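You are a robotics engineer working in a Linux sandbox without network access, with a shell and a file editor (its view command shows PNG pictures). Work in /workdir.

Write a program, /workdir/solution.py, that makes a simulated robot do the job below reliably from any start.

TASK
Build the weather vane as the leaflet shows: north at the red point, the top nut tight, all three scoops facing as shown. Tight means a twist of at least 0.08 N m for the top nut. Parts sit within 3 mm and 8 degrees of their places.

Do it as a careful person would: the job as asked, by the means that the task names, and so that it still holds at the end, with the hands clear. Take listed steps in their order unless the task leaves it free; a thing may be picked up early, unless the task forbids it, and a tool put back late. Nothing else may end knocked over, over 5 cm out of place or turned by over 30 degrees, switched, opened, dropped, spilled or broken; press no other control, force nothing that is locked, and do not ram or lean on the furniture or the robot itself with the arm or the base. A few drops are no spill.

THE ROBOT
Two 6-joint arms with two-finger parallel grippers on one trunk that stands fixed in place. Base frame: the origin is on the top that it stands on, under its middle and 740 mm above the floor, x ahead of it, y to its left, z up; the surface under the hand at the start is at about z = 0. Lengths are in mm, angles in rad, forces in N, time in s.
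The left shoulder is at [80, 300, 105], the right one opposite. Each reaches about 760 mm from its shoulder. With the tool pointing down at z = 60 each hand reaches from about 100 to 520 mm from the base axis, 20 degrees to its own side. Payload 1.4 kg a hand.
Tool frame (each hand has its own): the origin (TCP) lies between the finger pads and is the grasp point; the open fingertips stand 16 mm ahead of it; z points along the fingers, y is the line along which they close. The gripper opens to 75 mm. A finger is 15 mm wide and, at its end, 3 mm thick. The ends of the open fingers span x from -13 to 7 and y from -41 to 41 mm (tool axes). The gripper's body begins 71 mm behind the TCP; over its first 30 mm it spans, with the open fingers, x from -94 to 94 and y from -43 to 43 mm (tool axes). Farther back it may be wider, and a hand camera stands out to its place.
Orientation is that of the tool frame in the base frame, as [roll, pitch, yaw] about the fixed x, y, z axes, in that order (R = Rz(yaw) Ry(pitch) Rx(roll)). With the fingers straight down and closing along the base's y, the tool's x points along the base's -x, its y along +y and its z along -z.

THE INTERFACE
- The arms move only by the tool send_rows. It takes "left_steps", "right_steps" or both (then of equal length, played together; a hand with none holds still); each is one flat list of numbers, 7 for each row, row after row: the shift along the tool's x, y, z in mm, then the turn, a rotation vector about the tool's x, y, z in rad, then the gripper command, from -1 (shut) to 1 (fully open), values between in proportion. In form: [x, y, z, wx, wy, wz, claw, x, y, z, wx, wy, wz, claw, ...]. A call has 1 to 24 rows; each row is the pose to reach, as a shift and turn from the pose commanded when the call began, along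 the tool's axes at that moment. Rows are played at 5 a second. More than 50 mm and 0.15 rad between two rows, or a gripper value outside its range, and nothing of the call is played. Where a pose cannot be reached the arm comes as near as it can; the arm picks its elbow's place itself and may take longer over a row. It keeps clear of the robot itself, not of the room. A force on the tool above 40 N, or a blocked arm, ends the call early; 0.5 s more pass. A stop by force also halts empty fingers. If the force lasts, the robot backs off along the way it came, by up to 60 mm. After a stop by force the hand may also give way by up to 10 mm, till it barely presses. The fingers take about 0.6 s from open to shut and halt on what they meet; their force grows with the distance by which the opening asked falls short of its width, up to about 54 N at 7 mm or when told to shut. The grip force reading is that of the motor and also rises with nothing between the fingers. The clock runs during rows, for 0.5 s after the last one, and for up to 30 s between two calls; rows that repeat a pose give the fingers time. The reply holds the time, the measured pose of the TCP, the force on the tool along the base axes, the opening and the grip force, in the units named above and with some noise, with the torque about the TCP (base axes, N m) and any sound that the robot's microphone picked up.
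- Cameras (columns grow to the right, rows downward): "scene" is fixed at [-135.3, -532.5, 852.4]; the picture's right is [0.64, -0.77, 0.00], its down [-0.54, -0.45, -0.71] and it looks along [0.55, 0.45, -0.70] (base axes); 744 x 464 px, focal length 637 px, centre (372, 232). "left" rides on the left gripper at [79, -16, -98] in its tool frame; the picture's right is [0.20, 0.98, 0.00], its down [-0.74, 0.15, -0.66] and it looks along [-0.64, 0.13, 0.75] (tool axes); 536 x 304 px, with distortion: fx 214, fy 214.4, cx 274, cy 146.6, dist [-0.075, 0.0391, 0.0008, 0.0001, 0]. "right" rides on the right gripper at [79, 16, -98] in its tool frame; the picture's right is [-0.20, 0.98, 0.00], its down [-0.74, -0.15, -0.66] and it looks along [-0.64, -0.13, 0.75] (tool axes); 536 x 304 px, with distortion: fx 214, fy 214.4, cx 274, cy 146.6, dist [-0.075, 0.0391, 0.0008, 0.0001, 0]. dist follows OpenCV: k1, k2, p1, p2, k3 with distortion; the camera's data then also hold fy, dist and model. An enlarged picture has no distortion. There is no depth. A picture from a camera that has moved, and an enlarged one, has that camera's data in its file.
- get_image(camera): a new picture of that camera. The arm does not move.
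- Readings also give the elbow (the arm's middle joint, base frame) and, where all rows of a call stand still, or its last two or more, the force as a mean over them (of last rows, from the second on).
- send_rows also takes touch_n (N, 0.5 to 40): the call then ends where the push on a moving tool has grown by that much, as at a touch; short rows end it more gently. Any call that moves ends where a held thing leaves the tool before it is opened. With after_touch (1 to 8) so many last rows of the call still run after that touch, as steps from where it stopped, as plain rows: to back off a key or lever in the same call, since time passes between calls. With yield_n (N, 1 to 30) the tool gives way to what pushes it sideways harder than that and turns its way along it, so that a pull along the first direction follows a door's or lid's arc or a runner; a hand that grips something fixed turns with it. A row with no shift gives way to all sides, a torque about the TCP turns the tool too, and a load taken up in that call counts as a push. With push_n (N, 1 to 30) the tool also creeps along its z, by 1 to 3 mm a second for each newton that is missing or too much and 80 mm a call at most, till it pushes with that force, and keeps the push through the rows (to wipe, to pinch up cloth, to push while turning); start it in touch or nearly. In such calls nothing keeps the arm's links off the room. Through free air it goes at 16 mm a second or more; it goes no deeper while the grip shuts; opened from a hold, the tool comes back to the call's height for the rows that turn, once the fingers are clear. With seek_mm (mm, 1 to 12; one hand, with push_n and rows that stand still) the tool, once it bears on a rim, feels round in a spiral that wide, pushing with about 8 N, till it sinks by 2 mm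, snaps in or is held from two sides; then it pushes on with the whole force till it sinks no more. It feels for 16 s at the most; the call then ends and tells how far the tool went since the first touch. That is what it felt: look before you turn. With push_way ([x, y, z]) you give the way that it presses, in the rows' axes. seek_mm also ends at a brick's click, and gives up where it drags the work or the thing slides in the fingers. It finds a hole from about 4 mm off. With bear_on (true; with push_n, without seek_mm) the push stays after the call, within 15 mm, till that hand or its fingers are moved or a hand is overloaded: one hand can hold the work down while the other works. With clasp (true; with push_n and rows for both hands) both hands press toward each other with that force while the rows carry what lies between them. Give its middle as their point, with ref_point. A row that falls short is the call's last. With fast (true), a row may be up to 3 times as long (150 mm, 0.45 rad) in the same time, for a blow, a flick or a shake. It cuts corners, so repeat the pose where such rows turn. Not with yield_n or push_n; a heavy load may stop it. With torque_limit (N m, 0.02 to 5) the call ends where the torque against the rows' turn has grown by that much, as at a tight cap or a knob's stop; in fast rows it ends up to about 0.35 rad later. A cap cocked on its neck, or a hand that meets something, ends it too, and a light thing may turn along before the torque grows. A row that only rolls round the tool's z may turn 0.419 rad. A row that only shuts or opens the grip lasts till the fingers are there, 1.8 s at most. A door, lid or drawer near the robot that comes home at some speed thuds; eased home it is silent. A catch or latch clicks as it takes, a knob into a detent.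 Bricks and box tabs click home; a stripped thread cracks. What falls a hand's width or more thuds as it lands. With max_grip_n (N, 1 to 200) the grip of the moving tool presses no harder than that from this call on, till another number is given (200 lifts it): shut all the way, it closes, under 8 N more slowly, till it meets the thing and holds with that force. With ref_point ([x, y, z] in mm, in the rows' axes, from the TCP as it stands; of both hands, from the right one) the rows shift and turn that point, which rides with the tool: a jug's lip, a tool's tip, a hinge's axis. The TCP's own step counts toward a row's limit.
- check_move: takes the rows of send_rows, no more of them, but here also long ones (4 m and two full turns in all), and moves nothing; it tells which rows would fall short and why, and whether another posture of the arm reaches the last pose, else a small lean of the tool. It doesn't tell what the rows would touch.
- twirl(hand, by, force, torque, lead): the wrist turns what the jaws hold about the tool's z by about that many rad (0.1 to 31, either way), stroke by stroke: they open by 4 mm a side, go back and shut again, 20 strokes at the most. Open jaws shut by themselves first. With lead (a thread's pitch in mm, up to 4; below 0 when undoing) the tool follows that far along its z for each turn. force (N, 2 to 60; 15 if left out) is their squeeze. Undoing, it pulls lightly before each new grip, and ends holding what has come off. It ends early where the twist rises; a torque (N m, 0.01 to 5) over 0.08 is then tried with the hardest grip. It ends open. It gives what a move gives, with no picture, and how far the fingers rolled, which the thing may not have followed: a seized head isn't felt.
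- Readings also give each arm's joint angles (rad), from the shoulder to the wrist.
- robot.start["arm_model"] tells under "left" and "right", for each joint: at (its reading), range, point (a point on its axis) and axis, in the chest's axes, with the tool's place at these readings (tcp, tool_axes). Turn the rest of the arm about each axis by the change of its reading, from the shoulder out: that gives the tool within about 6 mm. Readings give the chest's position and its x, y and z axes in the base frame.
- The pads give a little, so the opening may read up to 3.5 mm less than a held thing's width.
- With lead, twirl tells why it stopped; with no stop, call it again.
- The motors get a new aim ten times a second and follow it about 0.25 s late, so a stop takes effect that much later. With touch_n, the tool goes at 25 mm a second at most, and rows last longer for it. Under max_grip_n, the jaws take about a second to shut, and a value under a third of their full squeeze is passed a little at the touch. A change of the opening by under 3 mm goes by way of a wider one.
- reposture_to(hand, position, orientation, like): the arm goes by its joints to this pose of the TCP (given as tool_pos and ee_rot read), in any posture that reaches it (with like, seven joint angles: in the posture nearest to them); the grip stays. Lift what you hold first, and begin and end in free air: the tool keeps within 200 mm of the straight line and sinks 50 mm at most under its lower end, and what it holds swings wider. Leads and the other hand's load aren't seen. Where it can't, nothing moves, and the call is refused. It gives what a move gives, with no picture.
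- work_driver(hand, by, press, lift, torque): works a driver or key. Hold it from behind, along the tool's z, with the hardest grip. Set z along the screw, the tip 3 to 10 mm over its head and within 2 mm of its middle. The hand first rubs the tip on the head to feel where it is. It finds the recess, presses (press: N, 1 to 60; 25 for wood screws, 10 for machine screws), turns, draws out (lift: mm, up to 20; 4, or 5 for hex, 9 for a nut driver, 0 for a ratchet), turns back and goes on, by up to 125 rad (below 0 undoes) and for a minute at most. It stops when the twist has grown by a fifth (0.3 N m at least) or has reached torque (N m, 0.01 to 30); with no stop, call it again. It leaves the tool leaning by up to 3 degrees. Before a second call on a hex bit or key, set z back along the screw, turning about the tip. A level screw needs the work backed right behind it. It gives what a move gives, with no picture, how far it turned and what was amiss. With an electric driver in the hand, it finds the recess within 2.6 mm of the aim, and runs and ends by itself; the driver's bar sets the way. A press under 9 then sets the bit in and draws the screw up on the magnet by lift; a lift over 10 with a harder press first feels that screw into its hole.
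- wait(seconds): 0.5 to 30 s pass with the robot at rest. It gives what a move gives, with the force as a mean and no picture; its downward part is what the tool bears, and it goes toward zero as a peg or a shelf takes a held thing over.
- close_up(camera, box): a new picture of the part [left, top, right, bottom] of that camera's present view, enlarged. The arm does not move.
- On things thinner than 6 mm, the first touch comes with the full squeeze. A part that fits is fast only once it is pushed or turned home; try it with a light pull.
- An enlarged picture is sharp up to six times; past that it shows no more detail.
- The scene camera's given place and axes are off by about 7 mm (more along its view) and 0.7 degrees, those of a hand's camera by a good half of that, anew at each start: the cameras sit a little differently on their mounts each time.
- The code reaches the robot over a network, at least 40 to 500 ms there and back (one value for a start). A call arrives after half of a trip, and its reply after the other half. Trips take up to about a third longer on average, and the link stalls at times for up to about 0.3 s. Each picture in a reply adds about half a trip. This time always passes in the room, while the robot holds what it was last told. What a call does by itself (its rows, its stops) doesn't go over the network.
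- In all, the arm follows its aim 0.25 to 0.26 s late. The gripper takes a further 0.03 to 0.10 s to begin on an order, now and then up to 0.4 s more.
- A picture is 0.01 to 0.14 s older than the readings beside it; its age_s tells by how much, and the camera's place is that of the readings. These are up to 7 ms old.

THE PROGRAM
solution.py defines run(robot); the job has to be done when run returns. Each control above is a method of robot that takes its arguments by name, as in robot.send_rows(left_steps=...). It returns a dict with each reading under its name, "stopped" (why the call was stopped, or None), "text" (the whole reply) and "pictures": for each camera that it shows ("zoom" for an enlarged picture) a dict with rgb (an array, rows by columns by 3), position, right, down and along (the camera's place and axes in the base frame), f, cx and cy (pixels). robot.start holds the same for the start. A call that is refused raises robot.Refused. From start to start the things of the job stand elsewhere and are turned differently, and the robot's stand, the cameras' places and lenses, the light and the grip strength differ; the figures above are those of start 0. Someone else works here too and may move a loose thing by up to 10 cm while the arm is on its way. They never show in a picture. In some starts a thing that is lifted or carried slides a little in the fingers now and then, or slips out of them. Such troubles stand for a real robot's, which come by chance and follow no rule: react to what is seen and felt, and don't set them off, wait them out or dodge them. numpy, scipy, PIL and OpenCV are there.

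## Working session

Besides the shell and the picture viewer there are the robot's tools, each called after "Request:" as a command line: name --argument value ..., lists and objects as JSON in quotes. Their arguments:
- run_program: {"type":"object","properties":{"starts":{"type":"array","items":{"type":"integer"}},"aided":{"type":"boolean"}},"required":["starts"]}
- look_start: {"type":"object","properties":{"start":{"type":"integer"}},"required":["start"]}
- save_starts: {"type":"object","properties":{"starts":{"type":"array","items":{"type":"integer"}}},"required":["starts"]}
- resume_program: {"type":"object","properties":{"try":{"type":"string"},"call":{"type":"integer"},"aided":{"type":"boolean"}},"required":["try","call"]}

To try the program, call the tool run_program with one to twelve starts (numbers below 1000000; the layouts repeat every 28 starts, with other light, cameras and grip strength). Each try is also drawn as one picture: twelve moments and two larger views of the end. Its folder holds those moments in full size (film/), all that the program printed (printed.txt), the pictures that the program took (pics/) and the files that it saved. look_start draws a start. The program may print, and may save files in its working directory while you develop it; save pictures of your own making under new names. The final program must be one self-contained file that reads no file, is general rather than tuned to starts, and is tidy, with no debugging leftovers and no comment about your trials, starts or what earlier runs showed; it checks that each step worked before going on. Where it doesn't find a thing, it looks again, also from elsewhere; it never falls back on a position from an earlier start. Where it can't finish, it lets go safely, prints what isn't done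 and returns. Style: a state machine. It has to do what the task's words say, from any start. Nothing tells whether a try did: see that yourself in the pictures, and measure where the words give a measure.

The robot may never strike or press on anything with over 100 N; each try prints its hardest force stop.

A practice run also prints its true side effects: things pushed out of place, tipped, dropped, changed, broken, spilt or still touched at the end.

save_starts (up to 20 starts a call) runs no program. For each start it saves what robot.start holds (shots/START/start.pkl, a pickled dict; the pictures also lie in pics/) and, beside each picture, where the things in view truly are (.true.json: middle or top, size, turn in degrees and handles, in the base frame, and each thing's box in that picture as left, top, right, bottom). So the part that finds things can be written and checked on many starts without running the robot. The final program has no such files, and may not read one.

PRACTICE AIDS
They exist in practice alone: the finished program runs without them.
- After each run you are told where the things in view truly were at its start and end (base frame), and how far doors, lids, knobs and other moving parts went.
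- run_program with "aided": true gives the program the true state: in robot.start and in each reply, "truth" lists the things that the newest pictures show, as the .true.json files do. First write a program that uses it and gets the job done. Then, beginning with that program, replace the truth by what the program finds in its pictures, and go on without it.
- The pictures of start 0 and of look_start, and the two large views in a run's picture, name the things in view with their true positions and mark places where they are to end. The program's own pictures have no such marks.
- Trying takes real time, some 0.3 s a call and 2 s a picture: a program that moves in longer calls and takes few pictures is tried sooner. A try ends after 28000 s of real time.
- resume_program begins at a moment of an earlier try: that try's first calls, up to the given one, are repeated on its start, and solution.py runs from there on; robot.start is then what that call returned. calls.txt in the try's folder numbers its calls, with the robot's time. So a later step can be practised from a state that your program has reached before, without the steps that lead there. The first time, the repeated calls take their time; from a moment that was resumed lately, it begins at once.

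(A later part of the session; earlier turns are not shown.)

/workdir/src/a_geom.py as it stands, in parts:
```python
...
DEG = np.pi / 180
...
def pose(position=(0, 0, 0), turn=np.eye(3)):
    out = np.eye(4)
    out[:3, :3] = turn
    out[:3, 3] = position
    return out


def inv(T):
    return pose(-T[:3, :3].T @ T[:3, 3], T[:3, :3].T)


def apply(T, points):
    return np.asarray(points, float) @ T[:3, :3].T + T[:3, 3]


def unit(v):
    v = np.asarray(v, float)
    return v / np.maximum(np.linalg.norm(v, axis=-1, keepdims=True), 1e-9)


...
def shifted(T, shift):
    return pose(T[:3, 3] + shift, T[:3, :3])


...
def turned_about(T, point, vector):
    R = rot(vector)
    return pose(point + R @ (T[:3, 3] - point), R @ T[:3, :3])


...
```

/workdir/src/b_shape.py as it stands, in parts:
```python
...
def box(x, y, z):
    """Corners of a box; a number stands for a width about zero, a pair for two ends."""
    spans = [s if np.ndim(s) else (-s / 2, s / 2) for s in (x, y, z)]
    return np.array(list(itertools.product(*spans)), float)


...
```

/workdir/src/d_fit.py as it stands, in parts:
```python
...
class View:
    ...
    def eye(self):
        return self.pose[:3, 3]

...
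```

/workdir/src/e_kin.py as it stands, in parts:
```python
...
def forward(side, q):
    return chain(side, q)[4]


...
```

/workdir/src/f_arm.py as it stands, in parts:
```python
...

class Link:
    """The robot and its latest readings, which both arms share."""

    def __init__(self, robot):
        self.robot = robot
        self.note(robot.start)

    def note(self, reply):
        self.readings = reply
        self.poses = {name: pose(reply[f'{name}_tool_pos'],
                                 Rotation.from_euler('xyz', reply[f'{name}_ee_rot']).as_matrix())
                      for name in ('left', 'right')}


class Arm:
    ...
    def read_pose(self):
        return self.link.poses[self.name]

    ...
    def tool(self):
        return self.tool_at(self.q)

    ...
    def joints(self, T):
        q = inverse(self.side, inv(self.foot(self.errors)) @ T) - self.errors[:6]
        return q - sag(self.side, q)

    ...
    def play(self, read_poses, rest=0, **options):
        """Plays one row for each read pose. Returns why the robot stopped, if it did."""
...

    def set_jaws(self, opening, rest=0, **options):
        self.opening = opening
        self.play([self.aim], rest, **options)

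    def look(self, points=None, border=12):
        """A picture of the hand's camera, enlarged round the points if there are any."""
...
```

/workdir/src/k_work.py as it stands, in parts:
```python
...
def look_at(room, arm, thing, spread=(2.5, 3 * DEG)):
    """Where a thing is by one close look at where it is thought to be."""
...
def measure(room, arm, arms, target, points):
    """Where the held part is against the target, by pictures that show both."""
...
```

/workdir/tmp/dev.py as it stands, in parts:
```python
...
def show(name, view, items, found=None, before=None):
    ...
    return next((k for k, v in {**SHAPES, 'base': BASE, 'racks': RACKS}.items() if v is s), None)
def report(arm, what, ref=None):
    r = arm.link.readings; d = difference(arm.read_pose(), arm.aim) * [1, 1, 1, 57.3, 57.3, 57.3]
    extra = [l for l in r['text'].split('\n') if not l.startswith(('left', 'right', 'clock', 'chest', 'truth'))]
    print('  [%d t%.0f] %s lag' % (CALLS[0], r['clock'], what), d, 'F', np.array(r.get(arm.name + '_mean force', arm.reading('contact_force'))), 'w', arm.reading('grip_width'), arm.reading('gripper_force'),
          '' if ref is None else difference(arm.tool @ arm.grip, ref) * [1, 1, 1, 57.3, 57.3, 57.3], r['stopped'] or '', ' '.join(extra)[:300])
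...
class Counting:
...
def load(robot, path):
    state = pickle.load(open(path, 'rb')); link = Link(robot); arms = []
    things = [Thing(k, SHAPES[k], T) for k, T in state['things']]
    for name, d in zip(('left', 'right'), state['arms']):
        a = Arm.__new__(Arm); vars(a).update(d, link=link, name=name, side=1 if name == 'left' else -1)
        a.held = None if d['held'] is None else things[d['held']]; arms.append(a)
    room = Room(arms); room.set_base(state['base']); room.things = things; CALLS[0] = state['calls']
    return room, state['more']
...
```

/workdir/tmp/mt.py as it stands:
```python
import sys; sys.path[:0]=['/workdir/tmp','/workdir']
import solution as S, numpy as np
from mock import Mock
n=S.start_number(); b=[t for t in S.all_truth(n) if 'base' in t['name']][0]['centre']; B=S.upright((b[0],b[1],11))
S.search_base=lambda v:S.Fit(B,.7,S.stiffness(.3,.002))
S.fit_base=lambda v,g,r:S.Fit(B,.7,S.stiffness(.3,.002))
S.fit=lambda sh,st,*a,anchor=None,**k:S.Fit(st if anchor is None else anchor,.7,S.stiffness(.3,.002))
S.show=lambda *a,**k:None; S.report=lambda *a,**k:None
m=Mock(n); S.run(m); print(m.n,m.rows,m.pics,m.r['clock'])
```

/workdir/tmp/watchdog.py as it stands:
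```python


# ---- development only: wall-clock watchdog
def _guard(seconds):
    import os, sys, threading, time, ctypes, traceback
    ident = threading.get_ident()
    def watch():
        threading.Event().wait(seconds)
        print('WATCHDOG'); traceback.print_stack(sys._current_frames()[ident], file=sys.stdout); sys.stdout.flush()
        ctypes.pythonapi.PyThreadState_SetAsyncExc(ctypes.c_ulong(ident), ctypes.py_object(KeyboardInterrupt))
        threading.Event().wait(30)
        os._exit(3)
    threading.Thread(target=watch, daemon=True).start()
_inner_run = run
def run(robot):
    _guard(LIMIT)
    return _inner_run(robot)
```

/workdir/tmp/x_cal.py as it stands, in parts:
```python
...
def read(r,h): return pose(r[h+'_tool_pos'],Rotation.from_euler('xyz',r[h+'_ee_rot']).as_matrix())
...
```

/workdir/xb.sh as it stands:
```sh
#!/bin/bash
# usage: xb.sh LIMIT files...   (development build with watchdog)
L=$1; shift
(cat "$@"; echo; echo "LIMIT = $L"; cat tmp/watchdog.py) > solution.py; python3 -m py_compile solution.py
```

Request:
run_program --starts '[0,7]' --aided true

```text
start 0: the program crashed; ended at 153 s after 92 calls; force stops 0; side effects: wind north is still touched; picture: runs/009_start0/film.png
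truly, at the start (base frame, mm): north sign middle [465.0, 250.0, 38.0], turned -90.0 degrees; east sign middle [465.0, 390.0, 38.0], turned -90.0 degrees; south sign middle [465.0, 180.0, 38.0], turned -90.0 degrees; west sign middle [465.0, 320.0, 38.0], turned -90.0 degrees; mast sleeve middle [369.0, 196.0, 44.0], turned -12.0 degrees; wind arrow middle [186.0, 103.0, 34.0], turned 103.0 degrees; three-armed wheel middle [553.0, -355.0, 18.0], turned 7.0 degrees; wind scoop middle [317.0, -227.0, 19.0], turned 78.0 degrees; wind scoop middle [361.0, -262.0, 19.0], turned 117.0 degrees; wind scoop middle [402.0, -390.0, 19.0], turned 91.0 degrees; top nut middle [210.0, -149.0, 22.0], turned -34.0 degrees; tennis ball middle [357.0, 515.0, 33.0], turned 96.0 degrees; weather vane leaflet middle [661.0, 218.0, 133.0], turned -88.0 degrees; grey play board middle [360.0, 0.0, 16.0], turned -90.0 degrees; compass base middle [320.0, 0.0, 90.0], turned -90.0 degrees
truly, at the end (base frame, mm): north sign middle [379.0, -3.0, 64.0], turned -94.0 degrees; east sign middle [465.0, 390.0, 38.0], turned -90.0 degrees; south sign middle [228.0, 17.0, 23.0], turned -166.0 degrees; west sign middle [465.0, 320.0, 38.0], turned -90.0 degrees; mast sleeve middle [369.0, 196.0, 44.0], turned -12.0 degrees; wind arrow middle [186.0, 103.0, 34.0], turned 103.0 degrees; three-armed wheel middle [553.0, -355.0, 18.0], turned 7.0 degrees; wind scoop middle [317.0, -227.0, 19.0], turned 78.0 degrees; wind scoop middle [361.0, -262.0, 19.0], turned 117.0 degrees; wind scoop middle [402.0, -390.0, 19.0], turned 91.0 degrees; top nut middle [210.0, -149.0, 22.0], turned -34.0 degrees; grey play board middle [360.0, 0.0, 16.0], turned -90.0 degrees; compass base middle [320.0, 0.0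, 90.0], turned -90.0 degrees; weather vane leaflet middle [661.0, 218.0, 133.0], turned -88.0 degrees
4  0.46]
SAVED done_south after call 71 cpu 9 {'send_rows': [47, 146.59], 'close_up': [23, 28.89], 'get_image': [1, 1.42]}
017 look north 0.32 [ 1.03 -1.58 -0.44  0.65 -0.17  0.48]
  [78 t138] shut lag [ -0.57   5.84 -11.5    0.74  -0.16   0.47] F [0.98 0.22 0.51] w 4.2 33.7   
  [79 t139] lifted lag [ -0.08   2.76 -15.5    0.23   0.1    0.19] F [-0.3  0.3 -0.3] w 4.2 33.0   
018 hand north 0.26 [ 0.8  -0.29 -0.41 -0.25 -0.38  3.  ]
019 anchor 0.77 [ 1.75 -1.78  0.01 -0.04 -0.02 -0.12]
020 anchor 0.70 [-0.62 -1.64  0.77  0.03  0.03  0.01]
021 held 0.30 [-0.55  3.97  0.87 -1.44  1.84 -0.41]
022 held 0.30 [-0.55  3.97  0.87 -1.44  1.84 -0.41]
  [85 t146] above lag [ 0.83  8.94 -4.07  0.8  -0.22  0.68] F [0.63 0.82 5.88] w 4.2 33.5 [ 0.9   9.5  11.04  0.78 -0.21  0.69]  
  [86 t148] settle lag [ 0.95 10.47 -8.35  1.02 -0.46  1.1 ] F [-2.2  3.2  1.6] w 4.2 32.8 [ 0.24  1.77 10.72  0.23 -0.24  0.42]  
  [87 t149] settle lag [  1.38  11.5  -12.33   1.55  -0.34   1.27] F [-3.5  4.3  1.6] w 4.2 33.4 [ 0.33  1.45 11.01  0.53  0.13  0.18]  
  [88 t150] settle lag [  1.2    6.54 -15.41   1.1   -0.22   0.84] F [ 0.7 -0.7  0.7] w 4.2 33.2 [-0.26 -5.15 11.83 -0.43  0.13 -0.44]  
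023 anchor 0.80 [ 1.76 -1.78 -0.07 -0.07 -0.03 -0.14]
024 anchor 0.70 [-0.42 -1.8   0.8   0.01  0.01 -0.01]
025 held 0.31 [ 0.71 -0.18 -0.06  2.12 -1.19  1.33]
026 held 0.31 [ 0.71 -0.18 -0.06  2.12 -1.19  1.33]
  [91 t152] settle lag [  0.04   3.19 -17.5    1.09   0.16   0.5 ] F [ 1.  -0.9  0.5] w 4.2 33.4 [-1.52 -0.84 12.21  0.16  0.27 -0.36]  
Traceback (most recent call last):
  File "solution.py", line 1510, in run
    return _inner_run(robot)
  File "solution.py", line 1481, in run
    arm.settle(above @ inv(arm.grip), 0.2, 1); report(arm, 'settle', seat)
    ~~~~~~~~~~^^^^^^^^^^^^^^^^^^^^^^^^^^^^^^^
  File "solution.py", line 794, in settle
    self.glide(nudged(self.tool_at(inverse(self.side, self.aim)), miss), 6, 1)
    ~~~~~~~~~~^^^^^^^^^^^^^^^^^^^^^^^^^^^^^^^^^^^^^^^^^^^^^^^^^^^^^^^^^^^^^^^^
  File "solution.py", line 786, in glide
    self.follow(self.line(T), pace, rest)
    ~~~~~~~~~~~^^^^^^^^^^^^^^^^^^^^^^^^^^
  File "solution.py", line 773, in follow
    raise Setback(f'the {self.name} arm was held up ({stopped})')
<run_path>.Setback: the left arm was held up (None)

start 7: the program crashed; ended at 148 s after 73 calls; force stops 0; side effects: none; picture: runs/009_start7/film.png
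truly, at the start (base frame, mm): north sign middle [415.0, 400.0, 38.0], turned -90.0 degrees; east sign middle [415.0, 540.0, 38.0], turned -90.0 degrees; south sign middle [415.0, 330.0, 38.0], turned -90.0 degrees; west sign middle [415.0, 470.0, 38.0], turned -90.0 degrees; mast sleeve middle [321.0, 313.0, 44.0], turned 110.0 degrees; wind arrow middle [229.0, 430.0, 34.0], turned 61.0 degrees; three-armed wheel middle [484.0, -7.0, 21.0], turned -106.0 degrees; wind scoop middle [271.0, -51.0, 19.0], turned 8.0 degrees; wind scoop middle [438.0, -139.0, 25.0], turned 131.0 degrees; wind scoop middle [500.0, -156.0, 29.0], turned -88.0 degrees; top nut middle [150.0, -113.0, 22.0], turned -46.0 degrees; tennis ball middle [301.0, 674.0, 33.0], turned 110.0 degrees; compass base middle [270.0, 150.0, 90.0], turned -90.0 degrees; grey play board middle [310.0, 150.0, 16.0], turned -90.0 degrees; weather vane leaflet middle [608.0, 371.0, 133.0], turned -88.0 degrees
truly, at the end (base frame, mm): north sign middle [415.0, 400.0, 38.0], turned -90.0 degrees; east sign middle [415.0, 540.0, 38.0], turned -90.0 degrees; south sign middle [151.0, 162.0, 14.0], turned 78.0 degrees; west sign middle [415.0, 470.0, 38.0], turned -90.0 degrees; mast sleeve middle [321.0, 313.0, 44.0], turned 110.0 degrees; wind arrow middle [229.0, 430.0, 34.0], turned 62.0 degrees; three-armed wheel middle [484.0, -7.0, 21.0], turned -106.0 degrees; wind scoop middle [271.0, -51.0, 19.0], turned 8.0 degrees; wind scoop middle [438.0, -139.0, 25.0], turned 132.0 degrees; wind scoop middle [500.0, -156.0, 29.0], turned -88.0 degrees; top nut middle [150.0, -113.0, 22.0], turned -46.0 degrees; weather vane leaflet middle [608.0, 371.0, 133.0], turned -88.0 degrees; grey play board middle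 [310.0, 150.0, 16.0], turned -90.0 degrees; compass base middle [270.0, 150.0, 90.0], turned -90.0 degrees; tennis ball middle [301.0, 674.0, 33.0], turned 110.0 degrees
  2.33  0.42 -0.34 -0.07] F [ 0.17 -1.07  3.39] w 4.4 34.0 [ 1.06 -0.22 12.81 -0.05 -0.18  0.24]  
  [57 t121] down lag [ 0.09 -0.31  4.23  0.42 -0.34 -0.07] F [-0.14 -0.8   4.72] w 4.4 33.1 [ 1.06 -0.21 12.71 -0.05 -0.18  0.24]  
  [58 t123] down lag [ 0.19 -0.31  6.13  0.42 -0.34 -0.07] F [ 0.4  -1.    5.82] w 4.4 33.4 [ 1.16 -0.21 12.61 -0.05 -0.18  0.24]  
  [59 t124] down lag [ 0.29 -0.41  8.03  0.31 -0.34 -0.07] F [ 0.42 -0.82  8.86] w 4.4 33.9 [ 1.26 -0.37 12.53 -0.17 -0.18  0.24]  
  [60 t126] down lag [ 0.39 -0.51  9.93  0.2  -0.46 -0.04] F [ 0.73 -0.99 10.48] w 4.4 33.2 [ 1.43 -0.53 12.45 -0.28 -0.3   0.26]  
  [61 t128] down lag [ 0.29 -0.61 11.73 -0.19 -0.86 -0.05] F [-0.21  0.67  9.9 ] w 4.4 33.3 [ 1.55 -0.85 12.31 -0.67 -0.69  0.24]  
  [62 t129] down lag [ 0.39 -0.81 13.53 -0.41 -1.14  0.08] F [-0.52  0.79 12.15] w 4.4 33.2 [ 1.83 -1.17 12.16 -0.89 -0.98  0.37]  
  [63 t131] down lag [ 0.99 -1.31 15.63 -0.47 -1.25  0.11] F [-1.43  1.16 13.6 ] w 4.4 33.2 [ 2.49 -1.7  12.27 -0.94 -1.09  0.4 ]  
007 anchor 0.88 [-0.44  1.2  -0.71 -0.    0.07 -0.03]
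008 held 0.27 [-0.25 -0.14  0.95  1.11  0.8   0.26]
  [64 t131] seen lag [ 3.58 -1.75 15.19 -0.6  -1.2   0.14] F [-1.43  1.16 13.6 ] w 4.4 33.2 [ 4.8  -2.32 12.82  0.03 -0.24  0.68]  
009 look south 0.29 [-2.88  0.98 -1.47 -0.69 -2.09 -5.05]
SAVED done_south after call 67 cpu 9 {'send_rows': [47, 153.57], 'close_up': [19, 25.83], 'get_image': [1, 1.07]}
010 look north 0.46 [-0.62  0.36 -0.78 -0.51  0.04  0.68]
Traceback (most recent call last):
  File "solution.py", line 1510, in run
    return _inner_run(robot)
  File "solution.py", line 1467, in run
    take(room, thing, plan, 30)
    ~~~~^^^^^^^^^^^^^^^^^^^^^^^
  File "solution.py", line 1352, in take
    arm.settle(tool, 0.7, 2)
    ~~~~~~~~~~^^^^^^^^^^^^^^
  File "solution.py", line 794, in settle
    self.glide(nudged(self.tool_at(inverse(self.side, self.aim)), miss), 6, 1)
    ~~~~~~~~~~^^^^^^^^^^^^^^^^^^^^^^^^^^^^^^^^^^^^^^^^^^^^^^^^^^^^^^^^^^^^^^^^
  File "solution.py", line 786, in glide
    self.follow(self.line(T), pace, rest)
    ~~~~~~~~~~~^^^^^^^^^^^^^^^^^^^^^^^^^^
  File "solution.py", line 773, in follow
    raise Setback(f'the {self.name} arm was held up ({stopped})')
<run_path>.Setback: the left arm was held up (None)
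```

```bash
cd /workdir; head -42 runs/009_start0/printed.txt | cut -c1-200; head -32 runs/009_start7/printed.txt | cut -c1-200; cat > tmp/mo.py <<'EOF'
import sys,glob,cv2,numpy as np
run=sys.argv[1]; n=int(sys.argv[2]); k=float(sys.argv[3])
ids=[]
for a in sys.argv[4:]:
    if '-' in a: x,y=a.split('-'); ids+=range(int(x),int(y)+1)
    else: ids.append(int(a))
ims=[cv2.imread(f'runs/{run}/dbg/{i:03d}.jpg') for i in ids]; ims=[cv2.resize(cv2.resize(i,(536,304)),None,fx=k,fy=k,interpolation=cv2.INTER_AREA if k<1 else cv2.INTER_CUBIC) for i in ims if i is not None]
while len(ims)%n: ims.append(ims[0]*0)
cv2.imwrite('tmp/a.png',np.vstack([np.hstack(ims[i:i+n]) for i in range(0,len(ims),n)]))
EOF
python3 tmp/mo.py 009_start0 3 1 1-9 15-17
```

```text
base left 0.72 [ 1.02 -1.97  1.88  1.09  0.24 -0.1 ]
base left 0.63 [-0.77 -1.2   3.09 -0.4  -0.16  0.24]
base left 0.57 [-1.64 -4.09  2.59 -0.44  0.44 -0.25]
base left 0.62 [-0.58 -0.77  0.17  0.2  -0.08 -0.08]
base left 0.59 [ 2.03  1.18 -0.43 -0.18 -0.31  0.08]
left [-0.02 -0.22 -0.51 -0.34 -0.52 -0.03] [-0.    0.   -0.39] [ 0.13 -0.89 -0.  ] [2.56 1.56 1.28] [0.06 0.11 0.05] True
base right 0.74 [ -8.56 -12.34  -4.74  -2.33   2.86  -3.05]
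base right 0.75 [ 0.4  -0.76  0.29 -0.19  0.18  0.12]
base right 0.77 [ 1.96 -0.71  1.09  0.37  0.25  0.18]
base right 0.65 [ 0.75  0.71  1.47  0.28  0.36 -0.19]
base right 0.8 [-0.41 -1.16 -0.34  0.04 -0.01 -0.02]
base right 0.67 [ 0.71 -0.05  0.01  0.    0.01 -0.12]
right [-0.01 -0.11 -0.41 -2.63 -0.08  3.45] [-4.4   0.42  0.48] [-0.07 -0.89 -0.  ] [-2.08  1.36  2.42] [-0.02  0.   -0.01] True
base [322.98  -1.94  11.  ] 0.23266218091555707
SAVED cal after call 33 cpu 8 {'send_rows': [19, 69.24000000000001], 'close_up': [13, 17.39], 'get_image': [1, 1.42]}
001 look south 0.57 [ 0.75 -3.31 -0.53  1.2  -0.49  0.09]
  [40 t85] shut lag [ 2.06 -0.14  2.08 -0.22 -0.42  0.03] F [-1.1   0.52  0.08] w 4.2 33.0   
  [41 t87] lifted lag [-0.36  0.7  -3.4   0.17  0.38 -0.07] F [-0.9  0.6 -0.4] w 4.2 32.7   
002 hand south 0.34 [-0.35  1.12 -1.35  0.28  0.38  0.44]
003 anchor 0.74 [ 0.5  -0.56  0.26 -0.04 -0.08  0.02]
004 anchor 0.71 [-0.62 -1.14  0.31  0.03  0.06 -0.02]
005 held 0.38 [ 0.13  4.16  1.99 -1.16  0.41  1.87]
006 held 0.38 [ 0.13  4.16  1.99 -1.16  0.41  1.87]
  [48 t102] above lag [-0.86  1.55  0.55 -0.11  0.43  0.32] F [-1.88  2.28 -0.87] w 4.2 33.7 [-1.19  1.52 15.53 -0.11  0.43  0.32]  
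  [49 t103] settle lag [-1.23  1.39 -0.3  -0.07  0.37  0.12] F [-1.4  1.7 -1.7] w 4.2 33.1 [-0.35 -0.06 14.1   0.05 -0.05 -0.2 ]  
  [50 t104] settle lag [-1.69  1.34 -1.05 -0.09  0.31  0.04] F [ 0.   1.4 -0.2] w 4.2 33.5 [-0.46  0.01 14.2  -0.   -0.05 -0.08]  
  [51 t105] settle lag [-0.86  0.18  0.   -0.23  0.09 -0.16] F [-0.4  2.1  0.1] w 4.2 32.9 [ 0.92 -1.17 15.98 -0.12 -0.21 -0.2 ]  
007 anchor 0.72 [ 0.56 -0.72  0.2  -0.04 -0.08  0.02]
008 anchor 0.72 [ 0.05 -0.72  0.04  0.03  0.06 -0.01]
009 held 0.37 [-0.73 -0.44  0.25  0.04 -0.09 -0.66]
010 held 0.37 [-0.73 -0.44  0.25  0.04 -0.09 -0.66]
  [54 t107] settle lag [-0.19 -2.03  1.36 -0.36  0.11 -0.33] F [-2.3  2.3 -2.1] w 4.2 32.9 [ 0.72 -0.05 15.86  0.03 -0.03 -0.21]  
  [55 t108] settle lag [-0.45 -1.15  0.37 -0.16  0.22 -0.48] F [ 0.8 -0.7 -0.3] w 4.2 33.3 [-0.36  1.06 13.98  0.2   0.12 -0.15]  
  [56 t109] settle lag [-0.71 -0.28 -0.61  0.03  0.33 -0.63] F [ 0.3 -0.1  0.3] w 4.2 33.4 [-0.36  1.06 13.98  0.2   0.12 -0.15]  
SAVED above_south after call 56 cpu 9 {'send_rows': [36, 116.46000000000001], 'close_up': [19, 24.490000000000002], 'get_image': [1, 1.42]}
  [57 t110] down lag [-0.61 -0.38  1.29  0.03  0.28 -0.61] F [ 0.09 -0.37  0.41] w 4.2 33.4 [-0.22  0.96 13.88  0.2   0.07 -0.13]  
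  [58 t112] down lag [-0.51 -0.38  1.39 -0.08  0.28 -0.5 ] F [ 0.42 -0.28  1.78] w 4.2 33.9 [-0.11  0.91 11.99  0.09  0.07 -0.02]  
  [59 t113] down lag [-0.51 -0.38  3.29 -0.08  0.28 -0.5 ] F [ 0.58 -1.23  2.54] w 4.2 33.3 [-0.11  0.91 11.89  0.09  0.07 -0.02]  
  [60 t115] down lag [-0.41 -0.48  5.19 -0.14  0.23 -0.48] F [ 0.75 -1.23  4.37] w 4.2 33.2 [ 0.02  0.78 11.79  0.03  0.02 -0.  ]  
  [61 t116] down lag [-0.41 -0.58  7.09 -0.14  0.23 -0.48] F [ 1.07 -1.81  5.98] w 4.2 33.4 [ 0.02  0.68 11.69  0.03  0.02 -0.  ]  
  [62 t118] down lag [-0.31 -0.68  9.09 -0.15  0.12 -0.44] F [ 0.83 -2.02  6.85] w 4.2 33.3 [ 0.19  0.58 11.68  0.03 -0.09  0.04]  
  [63 t119] down lag [-0.31 -0.78 10.89 -0.38  0.07 -0.42] F [ 1.23 -1.74  8.35] w 4.2 33.0 [ 0.22  0.35 11.48 -0.2  -0.14  0.05]  
base left 0.81 [ 5.38  0.25 -1.81  0.56  2.82 -0.47]
base left 0.81 [ 2.65 -2.74  1.74  0.06  0.09 -0.34]
base left 0.83 [ 1.82  0.84  0.73  0.07 -0.16 -0.16]
base left 0.75 [ 0.65  0.76 -0.44 -0.06  0.15  0.44]
base left 0.75 [-0.01  1.32 -0.42  0.33  0.34  0.19]
left [-0.01  0.03 -0.22 -1.1   0.43 -2.78] [-0.   -0.    1.01] [ 0.06 -0.9  -0.  ] [2.47 3.44 1.28] [0.   0.15 0.07] True
base right 0.72 [-9.29 -1.33 -1.76 -0.44  1.76 -2.44]
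base right 0.72 [ 0.27 -0.09 -0.2  -0.04 -0.16 -0.06]
base right 0.74 [-1.23 -0.51  0.43  0.32  0.17  0.25]
base right 0.61 [ 1.32 -1.38  5.99  0.44 -0.24 -0.13]
base right 0.68 [-4.04  1.83 -2.87  0.59  0.43  0.84]
base right 0.72 [ 1.06  2.52 -0.07  0.22  0.23 -0.24]
right [-0.24 -0.04 -1.11  1.16  1.2   2.86] [ 3.96  1.35 -5.51] [-0.15 -1.11 -0.06] [-4.87  0.94  0.28] [ 0.09  0.19 -0.02] True
base [269.3  149.99  11.  ] 0.11759330204632075
SAVED cal after call 33 cpu 7 {'send_rows': [19, 72.11], 'close_up': [13, 18.32], 'get_image': [1, 1.07]}
001 look south 0.72 [ 0.06 -0.51 -1.38 -0.07 -0.2   0.03]
  [40 t91] shut lag [-0.98 -0.54 -0.9  -0.05  0.25  0.02] F [-0.63 -0.22 -0.16] w 4.4 33.2   
  [41 t92] lifted lag [-1.34 -0.5  -3.54 -0.02  0.39 -0.11] F [ 0.   0.4 -1.1] w 4.4 33.5   
002 hand south 0.34 [-0.1   0.27  0.36 -0.64  0.81  1.54]
003 anchor 0.89 [-0.79  0.58  0.18 -0.    0.04 -0.11]
004 held 0.32 [ 0.8  -0.44  1.41  1.77  0.91  2.  ]
  [47 t108] above lag [ 0.5  -0.95 -0.24  0.69  0.11  0.16] F [ 0.43 -1.57  1.24] w 4.4 33.2 [ 0.4  -0.5  14.64  0.69  0.13  0.17]  
  [48 t109] settle lag [ 0.1   0.11 -0.09  0.4  -0.04 -0.03] F [ 1.7 -3.4  0.7] w 4.4 33.8 [-0.37  0.93 15.16 -0.27 -0.15 -0.19]  
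  [49 t110] settle lag [-0.61  0.76 -0.13  0.11 -0.09 -0.35] F [-0.6  0.6 -0.6] w 4.4 33.0 [-0.75  0.53 14.95 -0.27 -0.04 -0.33]  
  [50 t112] settle lag [-1.51  1.52 -0.48 -0.06 -0.07 -0.29] F [-1.1  0.3  0. ] w 4.4 33.2 [-0.94  0.7  14.63 -0.16  0.02  0.06]  
005 anchor 0.89 [-0.35  1.19  0.13 -0.01  0.05 -0.04]
006 held 0.26 [-0.85 -0.81  0.98  1.35  0.1  -2.17]
  [52 t114] settle lag [-0.44  0.1  -0.2   0.26 -0.08 -0.63] F [ 0.4 -1.6  0.7] w 4.4 33.2 [-1.49 -0.72 15.51  0.41 -0.05 -0.35]  
  [53 t115] settle lag [-0.87 -0.05  0.52  0.48 -0.15 -0.31] F [ 0.3 -1.4  0.5] w 4.4 33.0 [-0.41 -0.   15.64  0.22 -0.06  0.33]  
  [54 t116] settle lag [-0.01 -0.11  0.93  0.42 -0.23 -0.1 ] F [ 0.2 -1.7  0.2] w 4.4 33.7 [ 0.88 -0.04 15.39 -0.06 -0.07  0.21]  
SAVED above_south after call 54 cpu 8 {'send_rows': [36, 121.80000000000001], 'close_up': [17, 23.02], 'get_image': [1, 1.07]}
  [55 t118] down lag [ 0.09 -0.31  1.23  0.42 -0.34 -0.07] F [-0.33 -0.8   1.12] w 4.4 33.7 [ 1.05 -0.23 13.7  -0.05 -0.18  0.24]  
```

View /workdir/tmp/a.png

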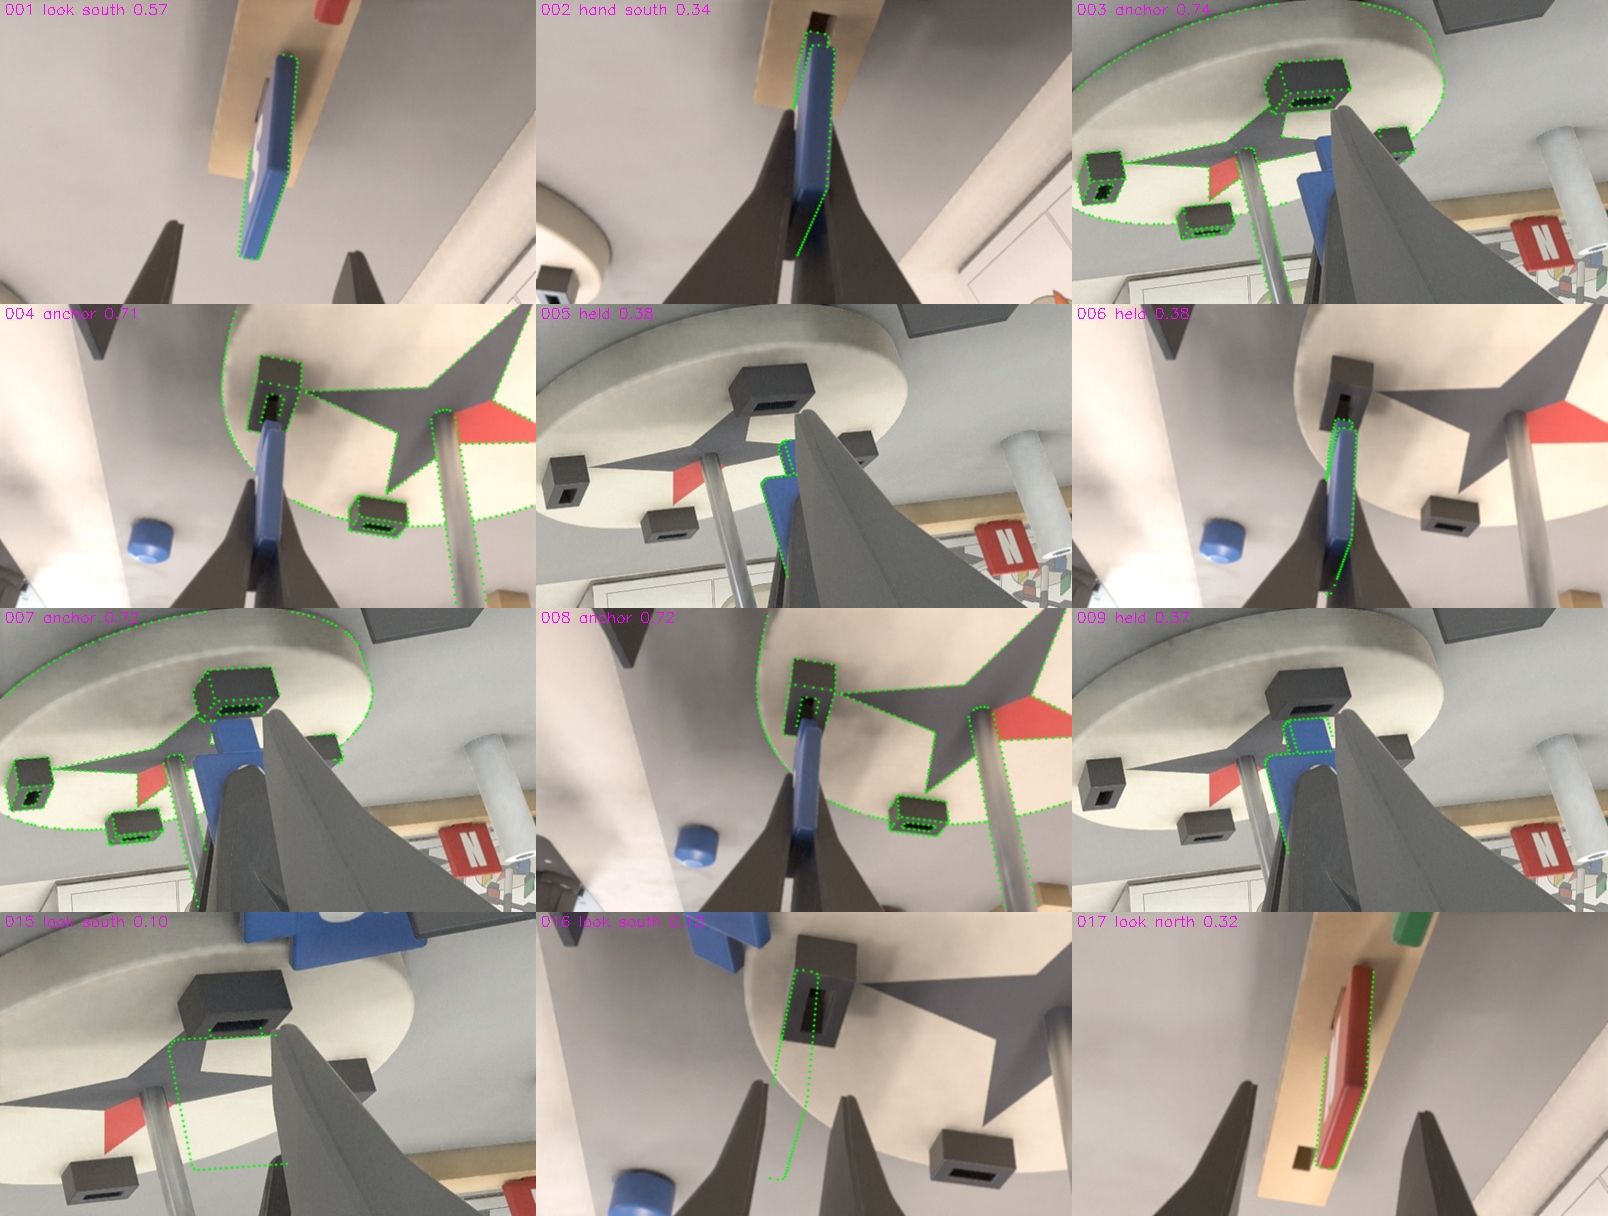

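```bash
cd /workdir
cat > tmp/x2.py <<'EOF'

def run(robot):
    robot = Counting(robot); room, more = load(robot, '/workdir/runs/009_start0/above_south.pkl'); seat = more['seat']
    arm = room.arms[0]; arms = room.arms[::-1]; points = apply(seat, box(20, 40, (0, 62)))
    report(arm, 'start', seat)
    way = [float(v) for v in arm.aim[:3, :3].T @ -Z]
    arm.play([arm.aim], 2, push_n=12, seek_mm=4, push_way=way); report(arm, 'seek', seat)
    print(arm.link.readings['text'][:900])
    arm.play([arm.aim], 2); report(arm, 'hold', seat)
    measure(room, arm, arms, room.base, points); report(arm, 'seen', seat)
    arm.play([arm.aim], 8, push_n=20, push_way=way); report(arm, 'push', seat)
    arm.play([arm.aim], 2); report(arm, 'hold', seat)
    for _ in range(4):
        arm.play([shifted(arm.aim, 3 * Z)], 2); report(arm, 'pull', seat)
    arm.play([shifted(arm.aim, -12 * Z)], 2); report(arm, 'back', seat)
    thing = arm.held
    arm.set_jaws(14, 1); arm.held = None; thing.pose = seat; report(arm, 'open')
    arm.play([shifted(arm.aim, 20 * Z), shifted(arm.aim, 40 * Z)], 4); report(arm, 'up')
    for a in arms:
        found = look_at(room, a, thing)
EOF
./xb.sh 300 src/*.py tmp/dev.py tmp/x2.py
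```

```text
(no output)
```

Request:
resume_program --try "009_start0" --call 56 --aided true

```text
start 0: the program ran to its end; ended at 142 s after 15 calls; force stops 1, the hardest at 40 N; side effects: none; picture: runs/010_start0/film.png
truly, at the start (base frame, mm): north sign middle [465.0, 250.0, 38.0], turned -90.0 degrees; east sign middle [465.0, 390.0, 38.0], turned -90.0 degrees; south sign middle [465.0, 180.0, 38.0], turned -90.0 degrees; west sign middle [465.0, 320.0, 38.0], turned -90.0 degrees; mast sleeve middle [369.0, 196.0, 44.0], turned -12.0 degrees; wind arrow middle [186.0, 103.0, 34.0], turned 103.0 degrees; three-armed wheel middle [553.0, -355.0, 18.0], turned 7.0 degrees; wind scoop middle [317.0, -227.0, 19.0], turned 78.0 degrees; wind scoop middle [361.0, -262.0, 19.0], turned 117.0 degrees; wind scoop middle [402.0, -390.0, 19.0], turned 91.0 degrees; top nut middle [210.0, -149.0, 22.0], turned -34.0 degrees; tennis ball middle [357.0, 515.0, 33.0], turned 96.0 degrees; weather vane leaflet middle [661.0, 218.0, 133.0], turned -88.0 degrees; grey play board middle [360.0, 0.0, 16.0], turned -90.0 degrees; compass base middle [320.0, 0.0, 90.0], turned -90.0 degrees
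truly, at the end (base frame, mm): north sign middle [465.0, 250.0, 38.0], turned -90.0 degrees; east sign middle [465.0, 390.0, 38.0], turned -90.0 degrees; south sign middle [258.0, 23.0, 46.0], turned 89.0 degrees; west sign middle [465.0, 320.0, 38.0], turned -90.0 degrees; mast sleeve middle [369.0, 196.0, 44.0], turned -12.0 degrees; wind arrow middle [186.0, 103.0, 34.0], turned 103.0 degrees; three-armed wheel middle [553.0, -355.0, 18.0], turned 7.0 degrees; wind scoop middle [317.0, -227.0, 19.0], turned 78.0 degrees; wind scoop middle [361.0, -262.0, 19.0], turned 117.0 degrees; wind scoop middle [402.0, -390.0, 19.0], turned 91.0 degrees; top nut middle [210.0, -149.0, 22.0], turned -34.0 degrees; compass base middle [320.0, 0.0, 90.0], turned -90.0 degrees; grey play board middle [360.0, 0.0, 16.0], turned -90.0 degrees
n force: [0.52, -0.45, 0.06]
right_wrist_torque: [-0.01, 0.0, 0.01]
right_grip_width: 74.9
right_gripper_force: 0.1
right_joint angles: [1.283, -0.522, 0.0, 2.262, 1.03, 1.969, 0.92]
right_elbow: [28.1, -407.1, 334.1]
left joints allow a turn about the tool's z of: [1.396, -2.793]
the left tool went since the first touch: [0.2, -0.2, -0.5]
chest position: [0.0, 0.1, 105.0]
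chest axes: [[1.0, 0.0, 0.0001], [0.0, 1.0, 0.0], [-0.0001
  [58 t128] hold lag [ 0.2   0.1  -0.1   0.06  0.1  -0.05] F [-0.11  0.07 10.29] w 4.2 33.9 [ 1.3  -2.14 10.4  -5.13 -2.03  0.39]  
001 anchor 0.71 [ 0.88 -0.79  0.45 -0.04 -0.07  0.03]
002 anchor 0.66 [ 0.98  0.39 -0.94  0.1   0.06  0.02]
003 held 0.35 [-0.98 -0.99  0.95 -0.6   0.43  0.61]
004 held 0.35 [-0.98 -0.99  0.95 -0.6   0.43  0.61]
  [60 t128] seen lag [-0.11 -2.2   0.48 -0.08  0.09 -0.01] F [-0.11  0.07 10.29] w 4.2 33.9 [ 0.02 -5.5  11.89 -5.85 -1.64  1.07]  
  [61 t131] push lag [0. 0. 0. 0. 0. 0.] F [-1.4   1.42 18.1 ] w 4.2 33.5 [ 0.58 -3.58 10.39 -6.36 -2.06  0.99]  
  [62 t132] hold lag [ 0.1   0.    0.   -0.11  0.    0.  ] F [-2.07  2.18 19.25] w 4.2 32.9 [ 0.68 -3.65 10.4  -6.48 -2.06  0.99]  
  [63 t133] pull lag [ 0.   -0.1  -2.9  -0.18 -0.1   0.05] F [-2.87  3.1  16.04] w 4.2 33.0 [ 0.64 -3.78 10.5  -6.54 -2.16  1.03]  
  [64 t135] pull lag [-0.2  -0.2  -5.7  -0.18 -0.1  -0.01] F [-2.75  3.6  13.27] w 4.2 33.2 [ 0.44 -3.88 10.69 -6.54 -2.16  0.98]  
  [65 t136] pull lag [ 0.1  -0.4  -8.5   0.12  0.05 -0.02] F [-3.04  3.54 12.37] w 4.2 33.2 [ 0.65 -3.91 10.87 -6.25 -2.02  0.97]  
  [66 t137] pull lag [  0.2   -0.2  -11.4    0.12   0.05  -0.02] F [-3.09  3.81  9.92] w 4.2 32.7 [ 0.75 -3.72 10.97 -6.25 -2.02  0.97]  
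  [67 t138] back lag [ 0.3  -0.4  -0.2  -0.18 -0.1   0.11] F [-1.85  1.85 19.88] w 4.2 33.1 [ 0.95 -4.08 10.19 -6.54 -2.17  1.09]  
  [68 t139] open lag [0. 0. 0. 0. 0. 0.] F [-1.31  1.53 17.84] w 14.4 0.1  stopped in row 1 (left hand): the force on the tool passed its limit at 40 N (the readings are from after the stop); the commanded pose is now the measured one stops so far: 1, the hardest at 40 N stopped in row 1 (left hand): the force on the tool passed its limit at 40 N (the readings are from after the stop); the commanded pose is now the measured one
  [69 t141] up lag [ 0.    1.2  -4.9   0.59  0.4  -0.01] F [-0.58  0.27 -1.22] w 14.4 0.1   stops so far: 1, the hardest at 40 N
005 look south 0.13 [-0.11  0.59  0.56 -0.65 -0.11  0.56]
006 look south 0.24 [ 4.68  0.95 -0.16 -0.07  1.01 -1.54]
```

```bash
cd /workdir; head -12 runs/010_start0/printed.txt | cut -c1-700; tail -16 runs/010_start0/calls.txt; python3 tmp/mo.py 010_start0 2 1.3 1-6
```

```text
  [56 t109] start lag [-0.81 -0.18 -0.21  0.03  0.33 -0.63] F [-0.6 -0.3 -0.5] w 4.2 33.3 [-0.46  1.16 14.38  0.2   0.12 -0.15]  
  [57 t126] seek lag [0. 0. 0. 0. 0. 0.] F [-0.87  0.81  9.47] w 4.2 33.3 [ 1.16 -2.27 10.5  -5.19 -2.14  0.43]  the left tool went since the first touch: [0.2, -0.2, -0.5]
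clock: 126.5
left_tool_pos: [258.3, -2.9, 74.9]
left_ee_rot: [3.091, 0.423, 1.536]
left_contact_force: [0.0, -0.4, 10.8]
left_mean force: [-0.87, 0.81, 9.47]
left_wrist_torque: [0.0, 0.09, -0.05]
left_grip_width: 4.2
left_gripper_force: 33.3
left_joint angles: [0.963, 0.155, 0.0, 1.866, 0.747, 1.365, -0.593]
left_elbow: [95.1, 249.9, 366.1]
56 108.8 s send_rows
57 126.5 s send_rows
58 127.7 s send_rows
59 127.9 s close_up
60 128.1 s close_up
61 130.8 s send_rows
62 132.1 s send_rows
63 133.4 s send_rows
64 134.6 s send_rows
65 135.9 s send_rows
66 137.1 s send_rows
67 138.4 s send_rows
68 139.4 s send_rows
69 141.3 s send_rows
70 141.4 s close_up
71 141.7 s close_up
```

View /workdir/tmp/a.png

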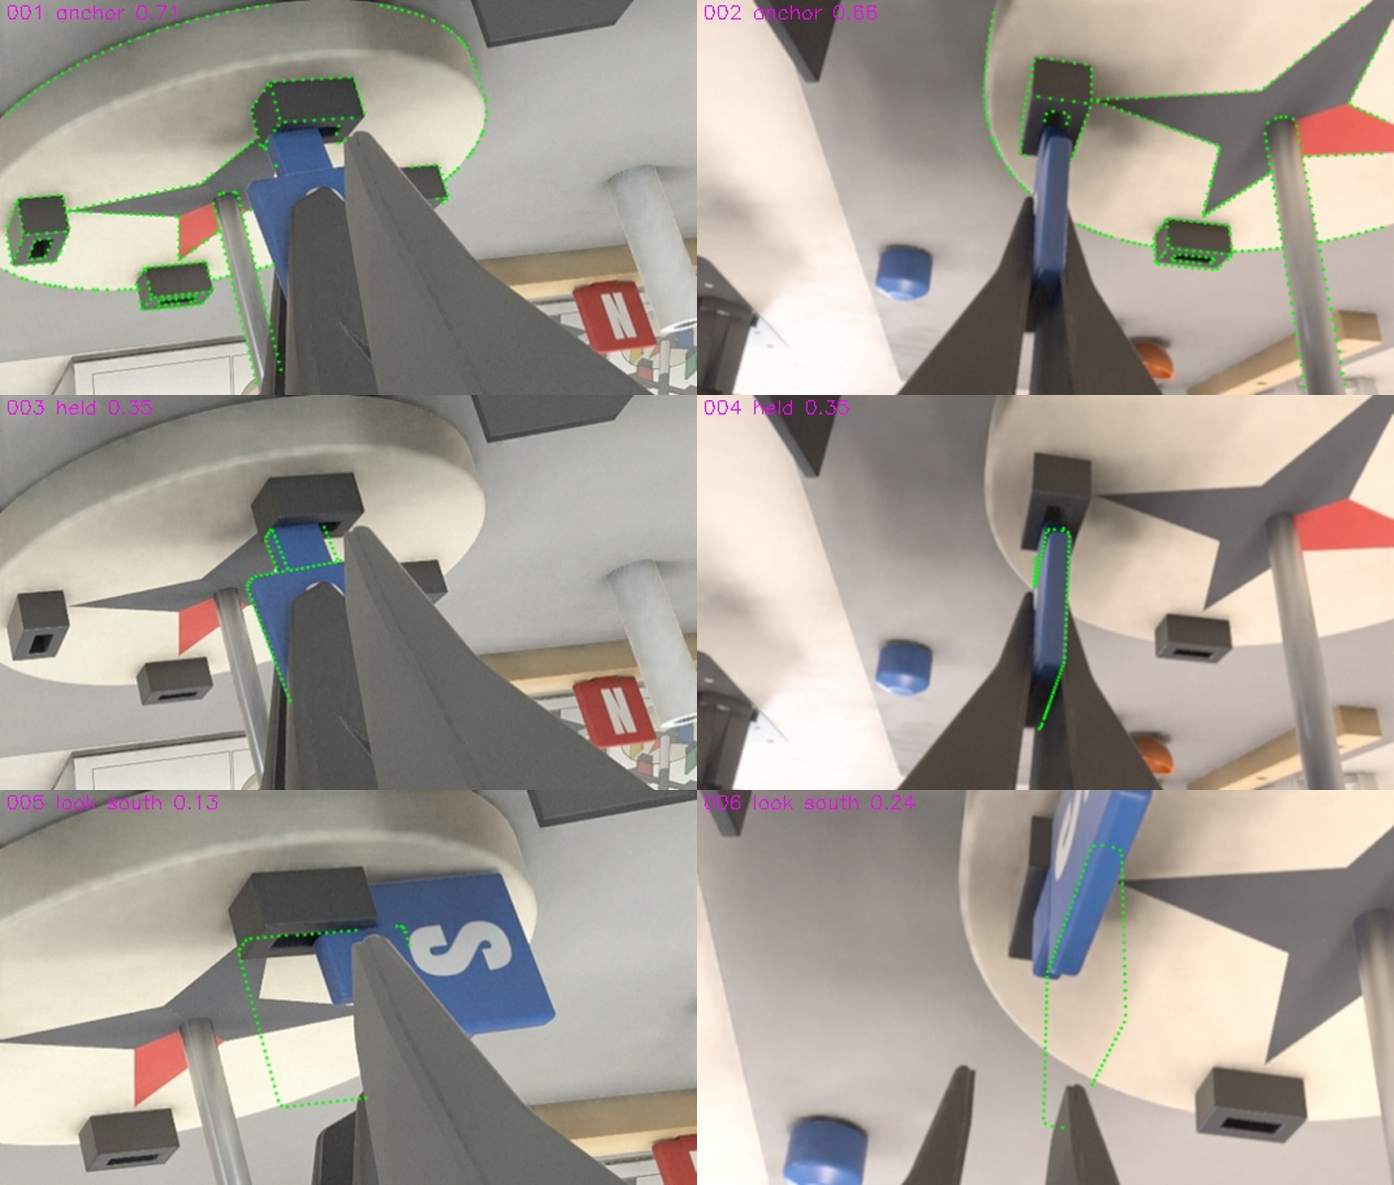

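```bash
cd /workdir; python3 - <<'EOF'
s=open('src/f_arm.py').read()
s=s.replace('''    def set_jaws(''','''    def pressing(self, T, point, force):
        """The read pose to command so that the tool, held at T by what it touches at point, pushes with force."""
        q = self.joints(T)
        tools = forward(self.side, q + np.vstack([np.zeros(6), 1e-4 * np.eye(6)]))
        places = tools @ np.r_[apply(inv(T), point), 1]
        torques = (places[1:, :3] - places[0, :3]) @ force / 1e-4
        return forward(self.side, q + torques / JOINT_SPRINGS)

    def set_jaws(''')
s=s.replace('''

class Link:''','''JOINT_SPRINGS = np.array([80, 80, 80, 10, 10, 10]) * 1000.0


class Link:''',1)
open('src/f_arm.py','w').write(s)
s=open('tmp/dev.py').read()
s=s.replace("def report(arm, what, ref=None):\n","LOG = []\ndef report(arm, what, ref=None):\n    LOG.append((what, arm.side, arm.aim, arm.read_pose(), {k: v for k, v in arm.link.readings.items() if k.startswith(arm.name)}, arm.grip)); pickle.dump(LOG, open('log.pkl', 'wb'))\n")
open('tmp/dev.py','w').write(s)
EOF
cat > tmp/x2.py <<'EOF'

def run(robot):
    robot = Counting(robot); room, more = load(robot, '/workdir/runs/009_start0/above_south.pkl'); seat = more['seat']
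    arm = room.arms[0]; arms = room.arms[::-1]; points = apply(seat, box(20, 40, (0, 62)))
    report(arm, 'start', seat)
    out = unit((seat[:3, 3] - room.base.pose[:3, 3]) * [1, 1, 0]); side = np.cross(Z, out); side *= np.sign(side @ arm.tool[:3, 0])
    tilt = np.cross(Z, out) * 7 * DEG + np.cross(Z, side) * 5 * DEG
    mouth = shifted(seat, 12 * Z)
    def part(share, shift): return shifted(turned_about(mouth, mouth[:3, 3], tilt * share), shift)
    def row(share, shift, force):
        P = part(share, shift); return arm.pressing(P @ inv(arm.grip), P[:3, 3], force)
    def ramp(a, b, n):
        arm.play([row(*[x + (y - x) * (k + 1) / n for x, y in zip(a, b)]) for k in range(n)], 2)
    off = -1.6 * out - 2.2 * side; O = np.zeros(3)
    A = (0, 3 * Z, O); B = (1, off + 4 * Z, O); C = (1, off + 0.3 * Z, -2.5 * Z); D = (1, -0.5 * Z, -2.5 * Z + 1.2 * out + 1.2 * side)
    E = (0.5, -2.5 * Z, -3 * Z + 0.8 * out + 0.8 * side); F = (0, -5 * Z, -3 * Z + 0.3 * out + 0.3 * side); G = (0, -12 * Z, -3 * Z); H = (0, -12 * Z, -8 * Z); I = (0, -12 * Z, -15 * Z)
    for name, a, b, n in (('tilt', A, B, 5), ('touch', B, C, 5), ('sweep', C, D, 8), ('half', D, E, 5), ('straight', E, F, 5), ('down', F, G, 6), ('push8', G, H, 4), ('push15', H, I, 4)):
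        ramp(a, b, n); report(arm, name, seat)
        if name in ('touch', 'sweep', 'straight', 'push15'):
            v = arms[0].look(apply(seat, box(16, 30, (5, 25))), 4); show(name, v, [])
            v = arms[1].look(apply(seat, box(16, 30, (5, 25))), 4); show(name, v, [])
    J = (0, -12 * Z, O); ramp(I, J, 4); report(arm, 'relax', seat)
    K = (0, -12 * Z, 3 * Z); ramp(J, K, 4); report(arm, 'pull', seat)
    ramp(K, G, 4); report(arm, 'back', seat)
    ramp(G, J, 4); report(arm, 'relax', seat)
    thing = arm.held
    arm.set_jaws(14, 1); arm.held = None; thing.pose = seat; report(arm, 'open')
    arm.play([shifted(arm.aim, 20 * Z), shifted(arm.aim, 40 * Z)], 4); report(arm, 'up')
    for a in arms:
        found = look_at(room, a, thing)
EOF
./xb.sh 300 src/*.py tmp/dev.py tmp/x2.py
```

```text
(no output)
```

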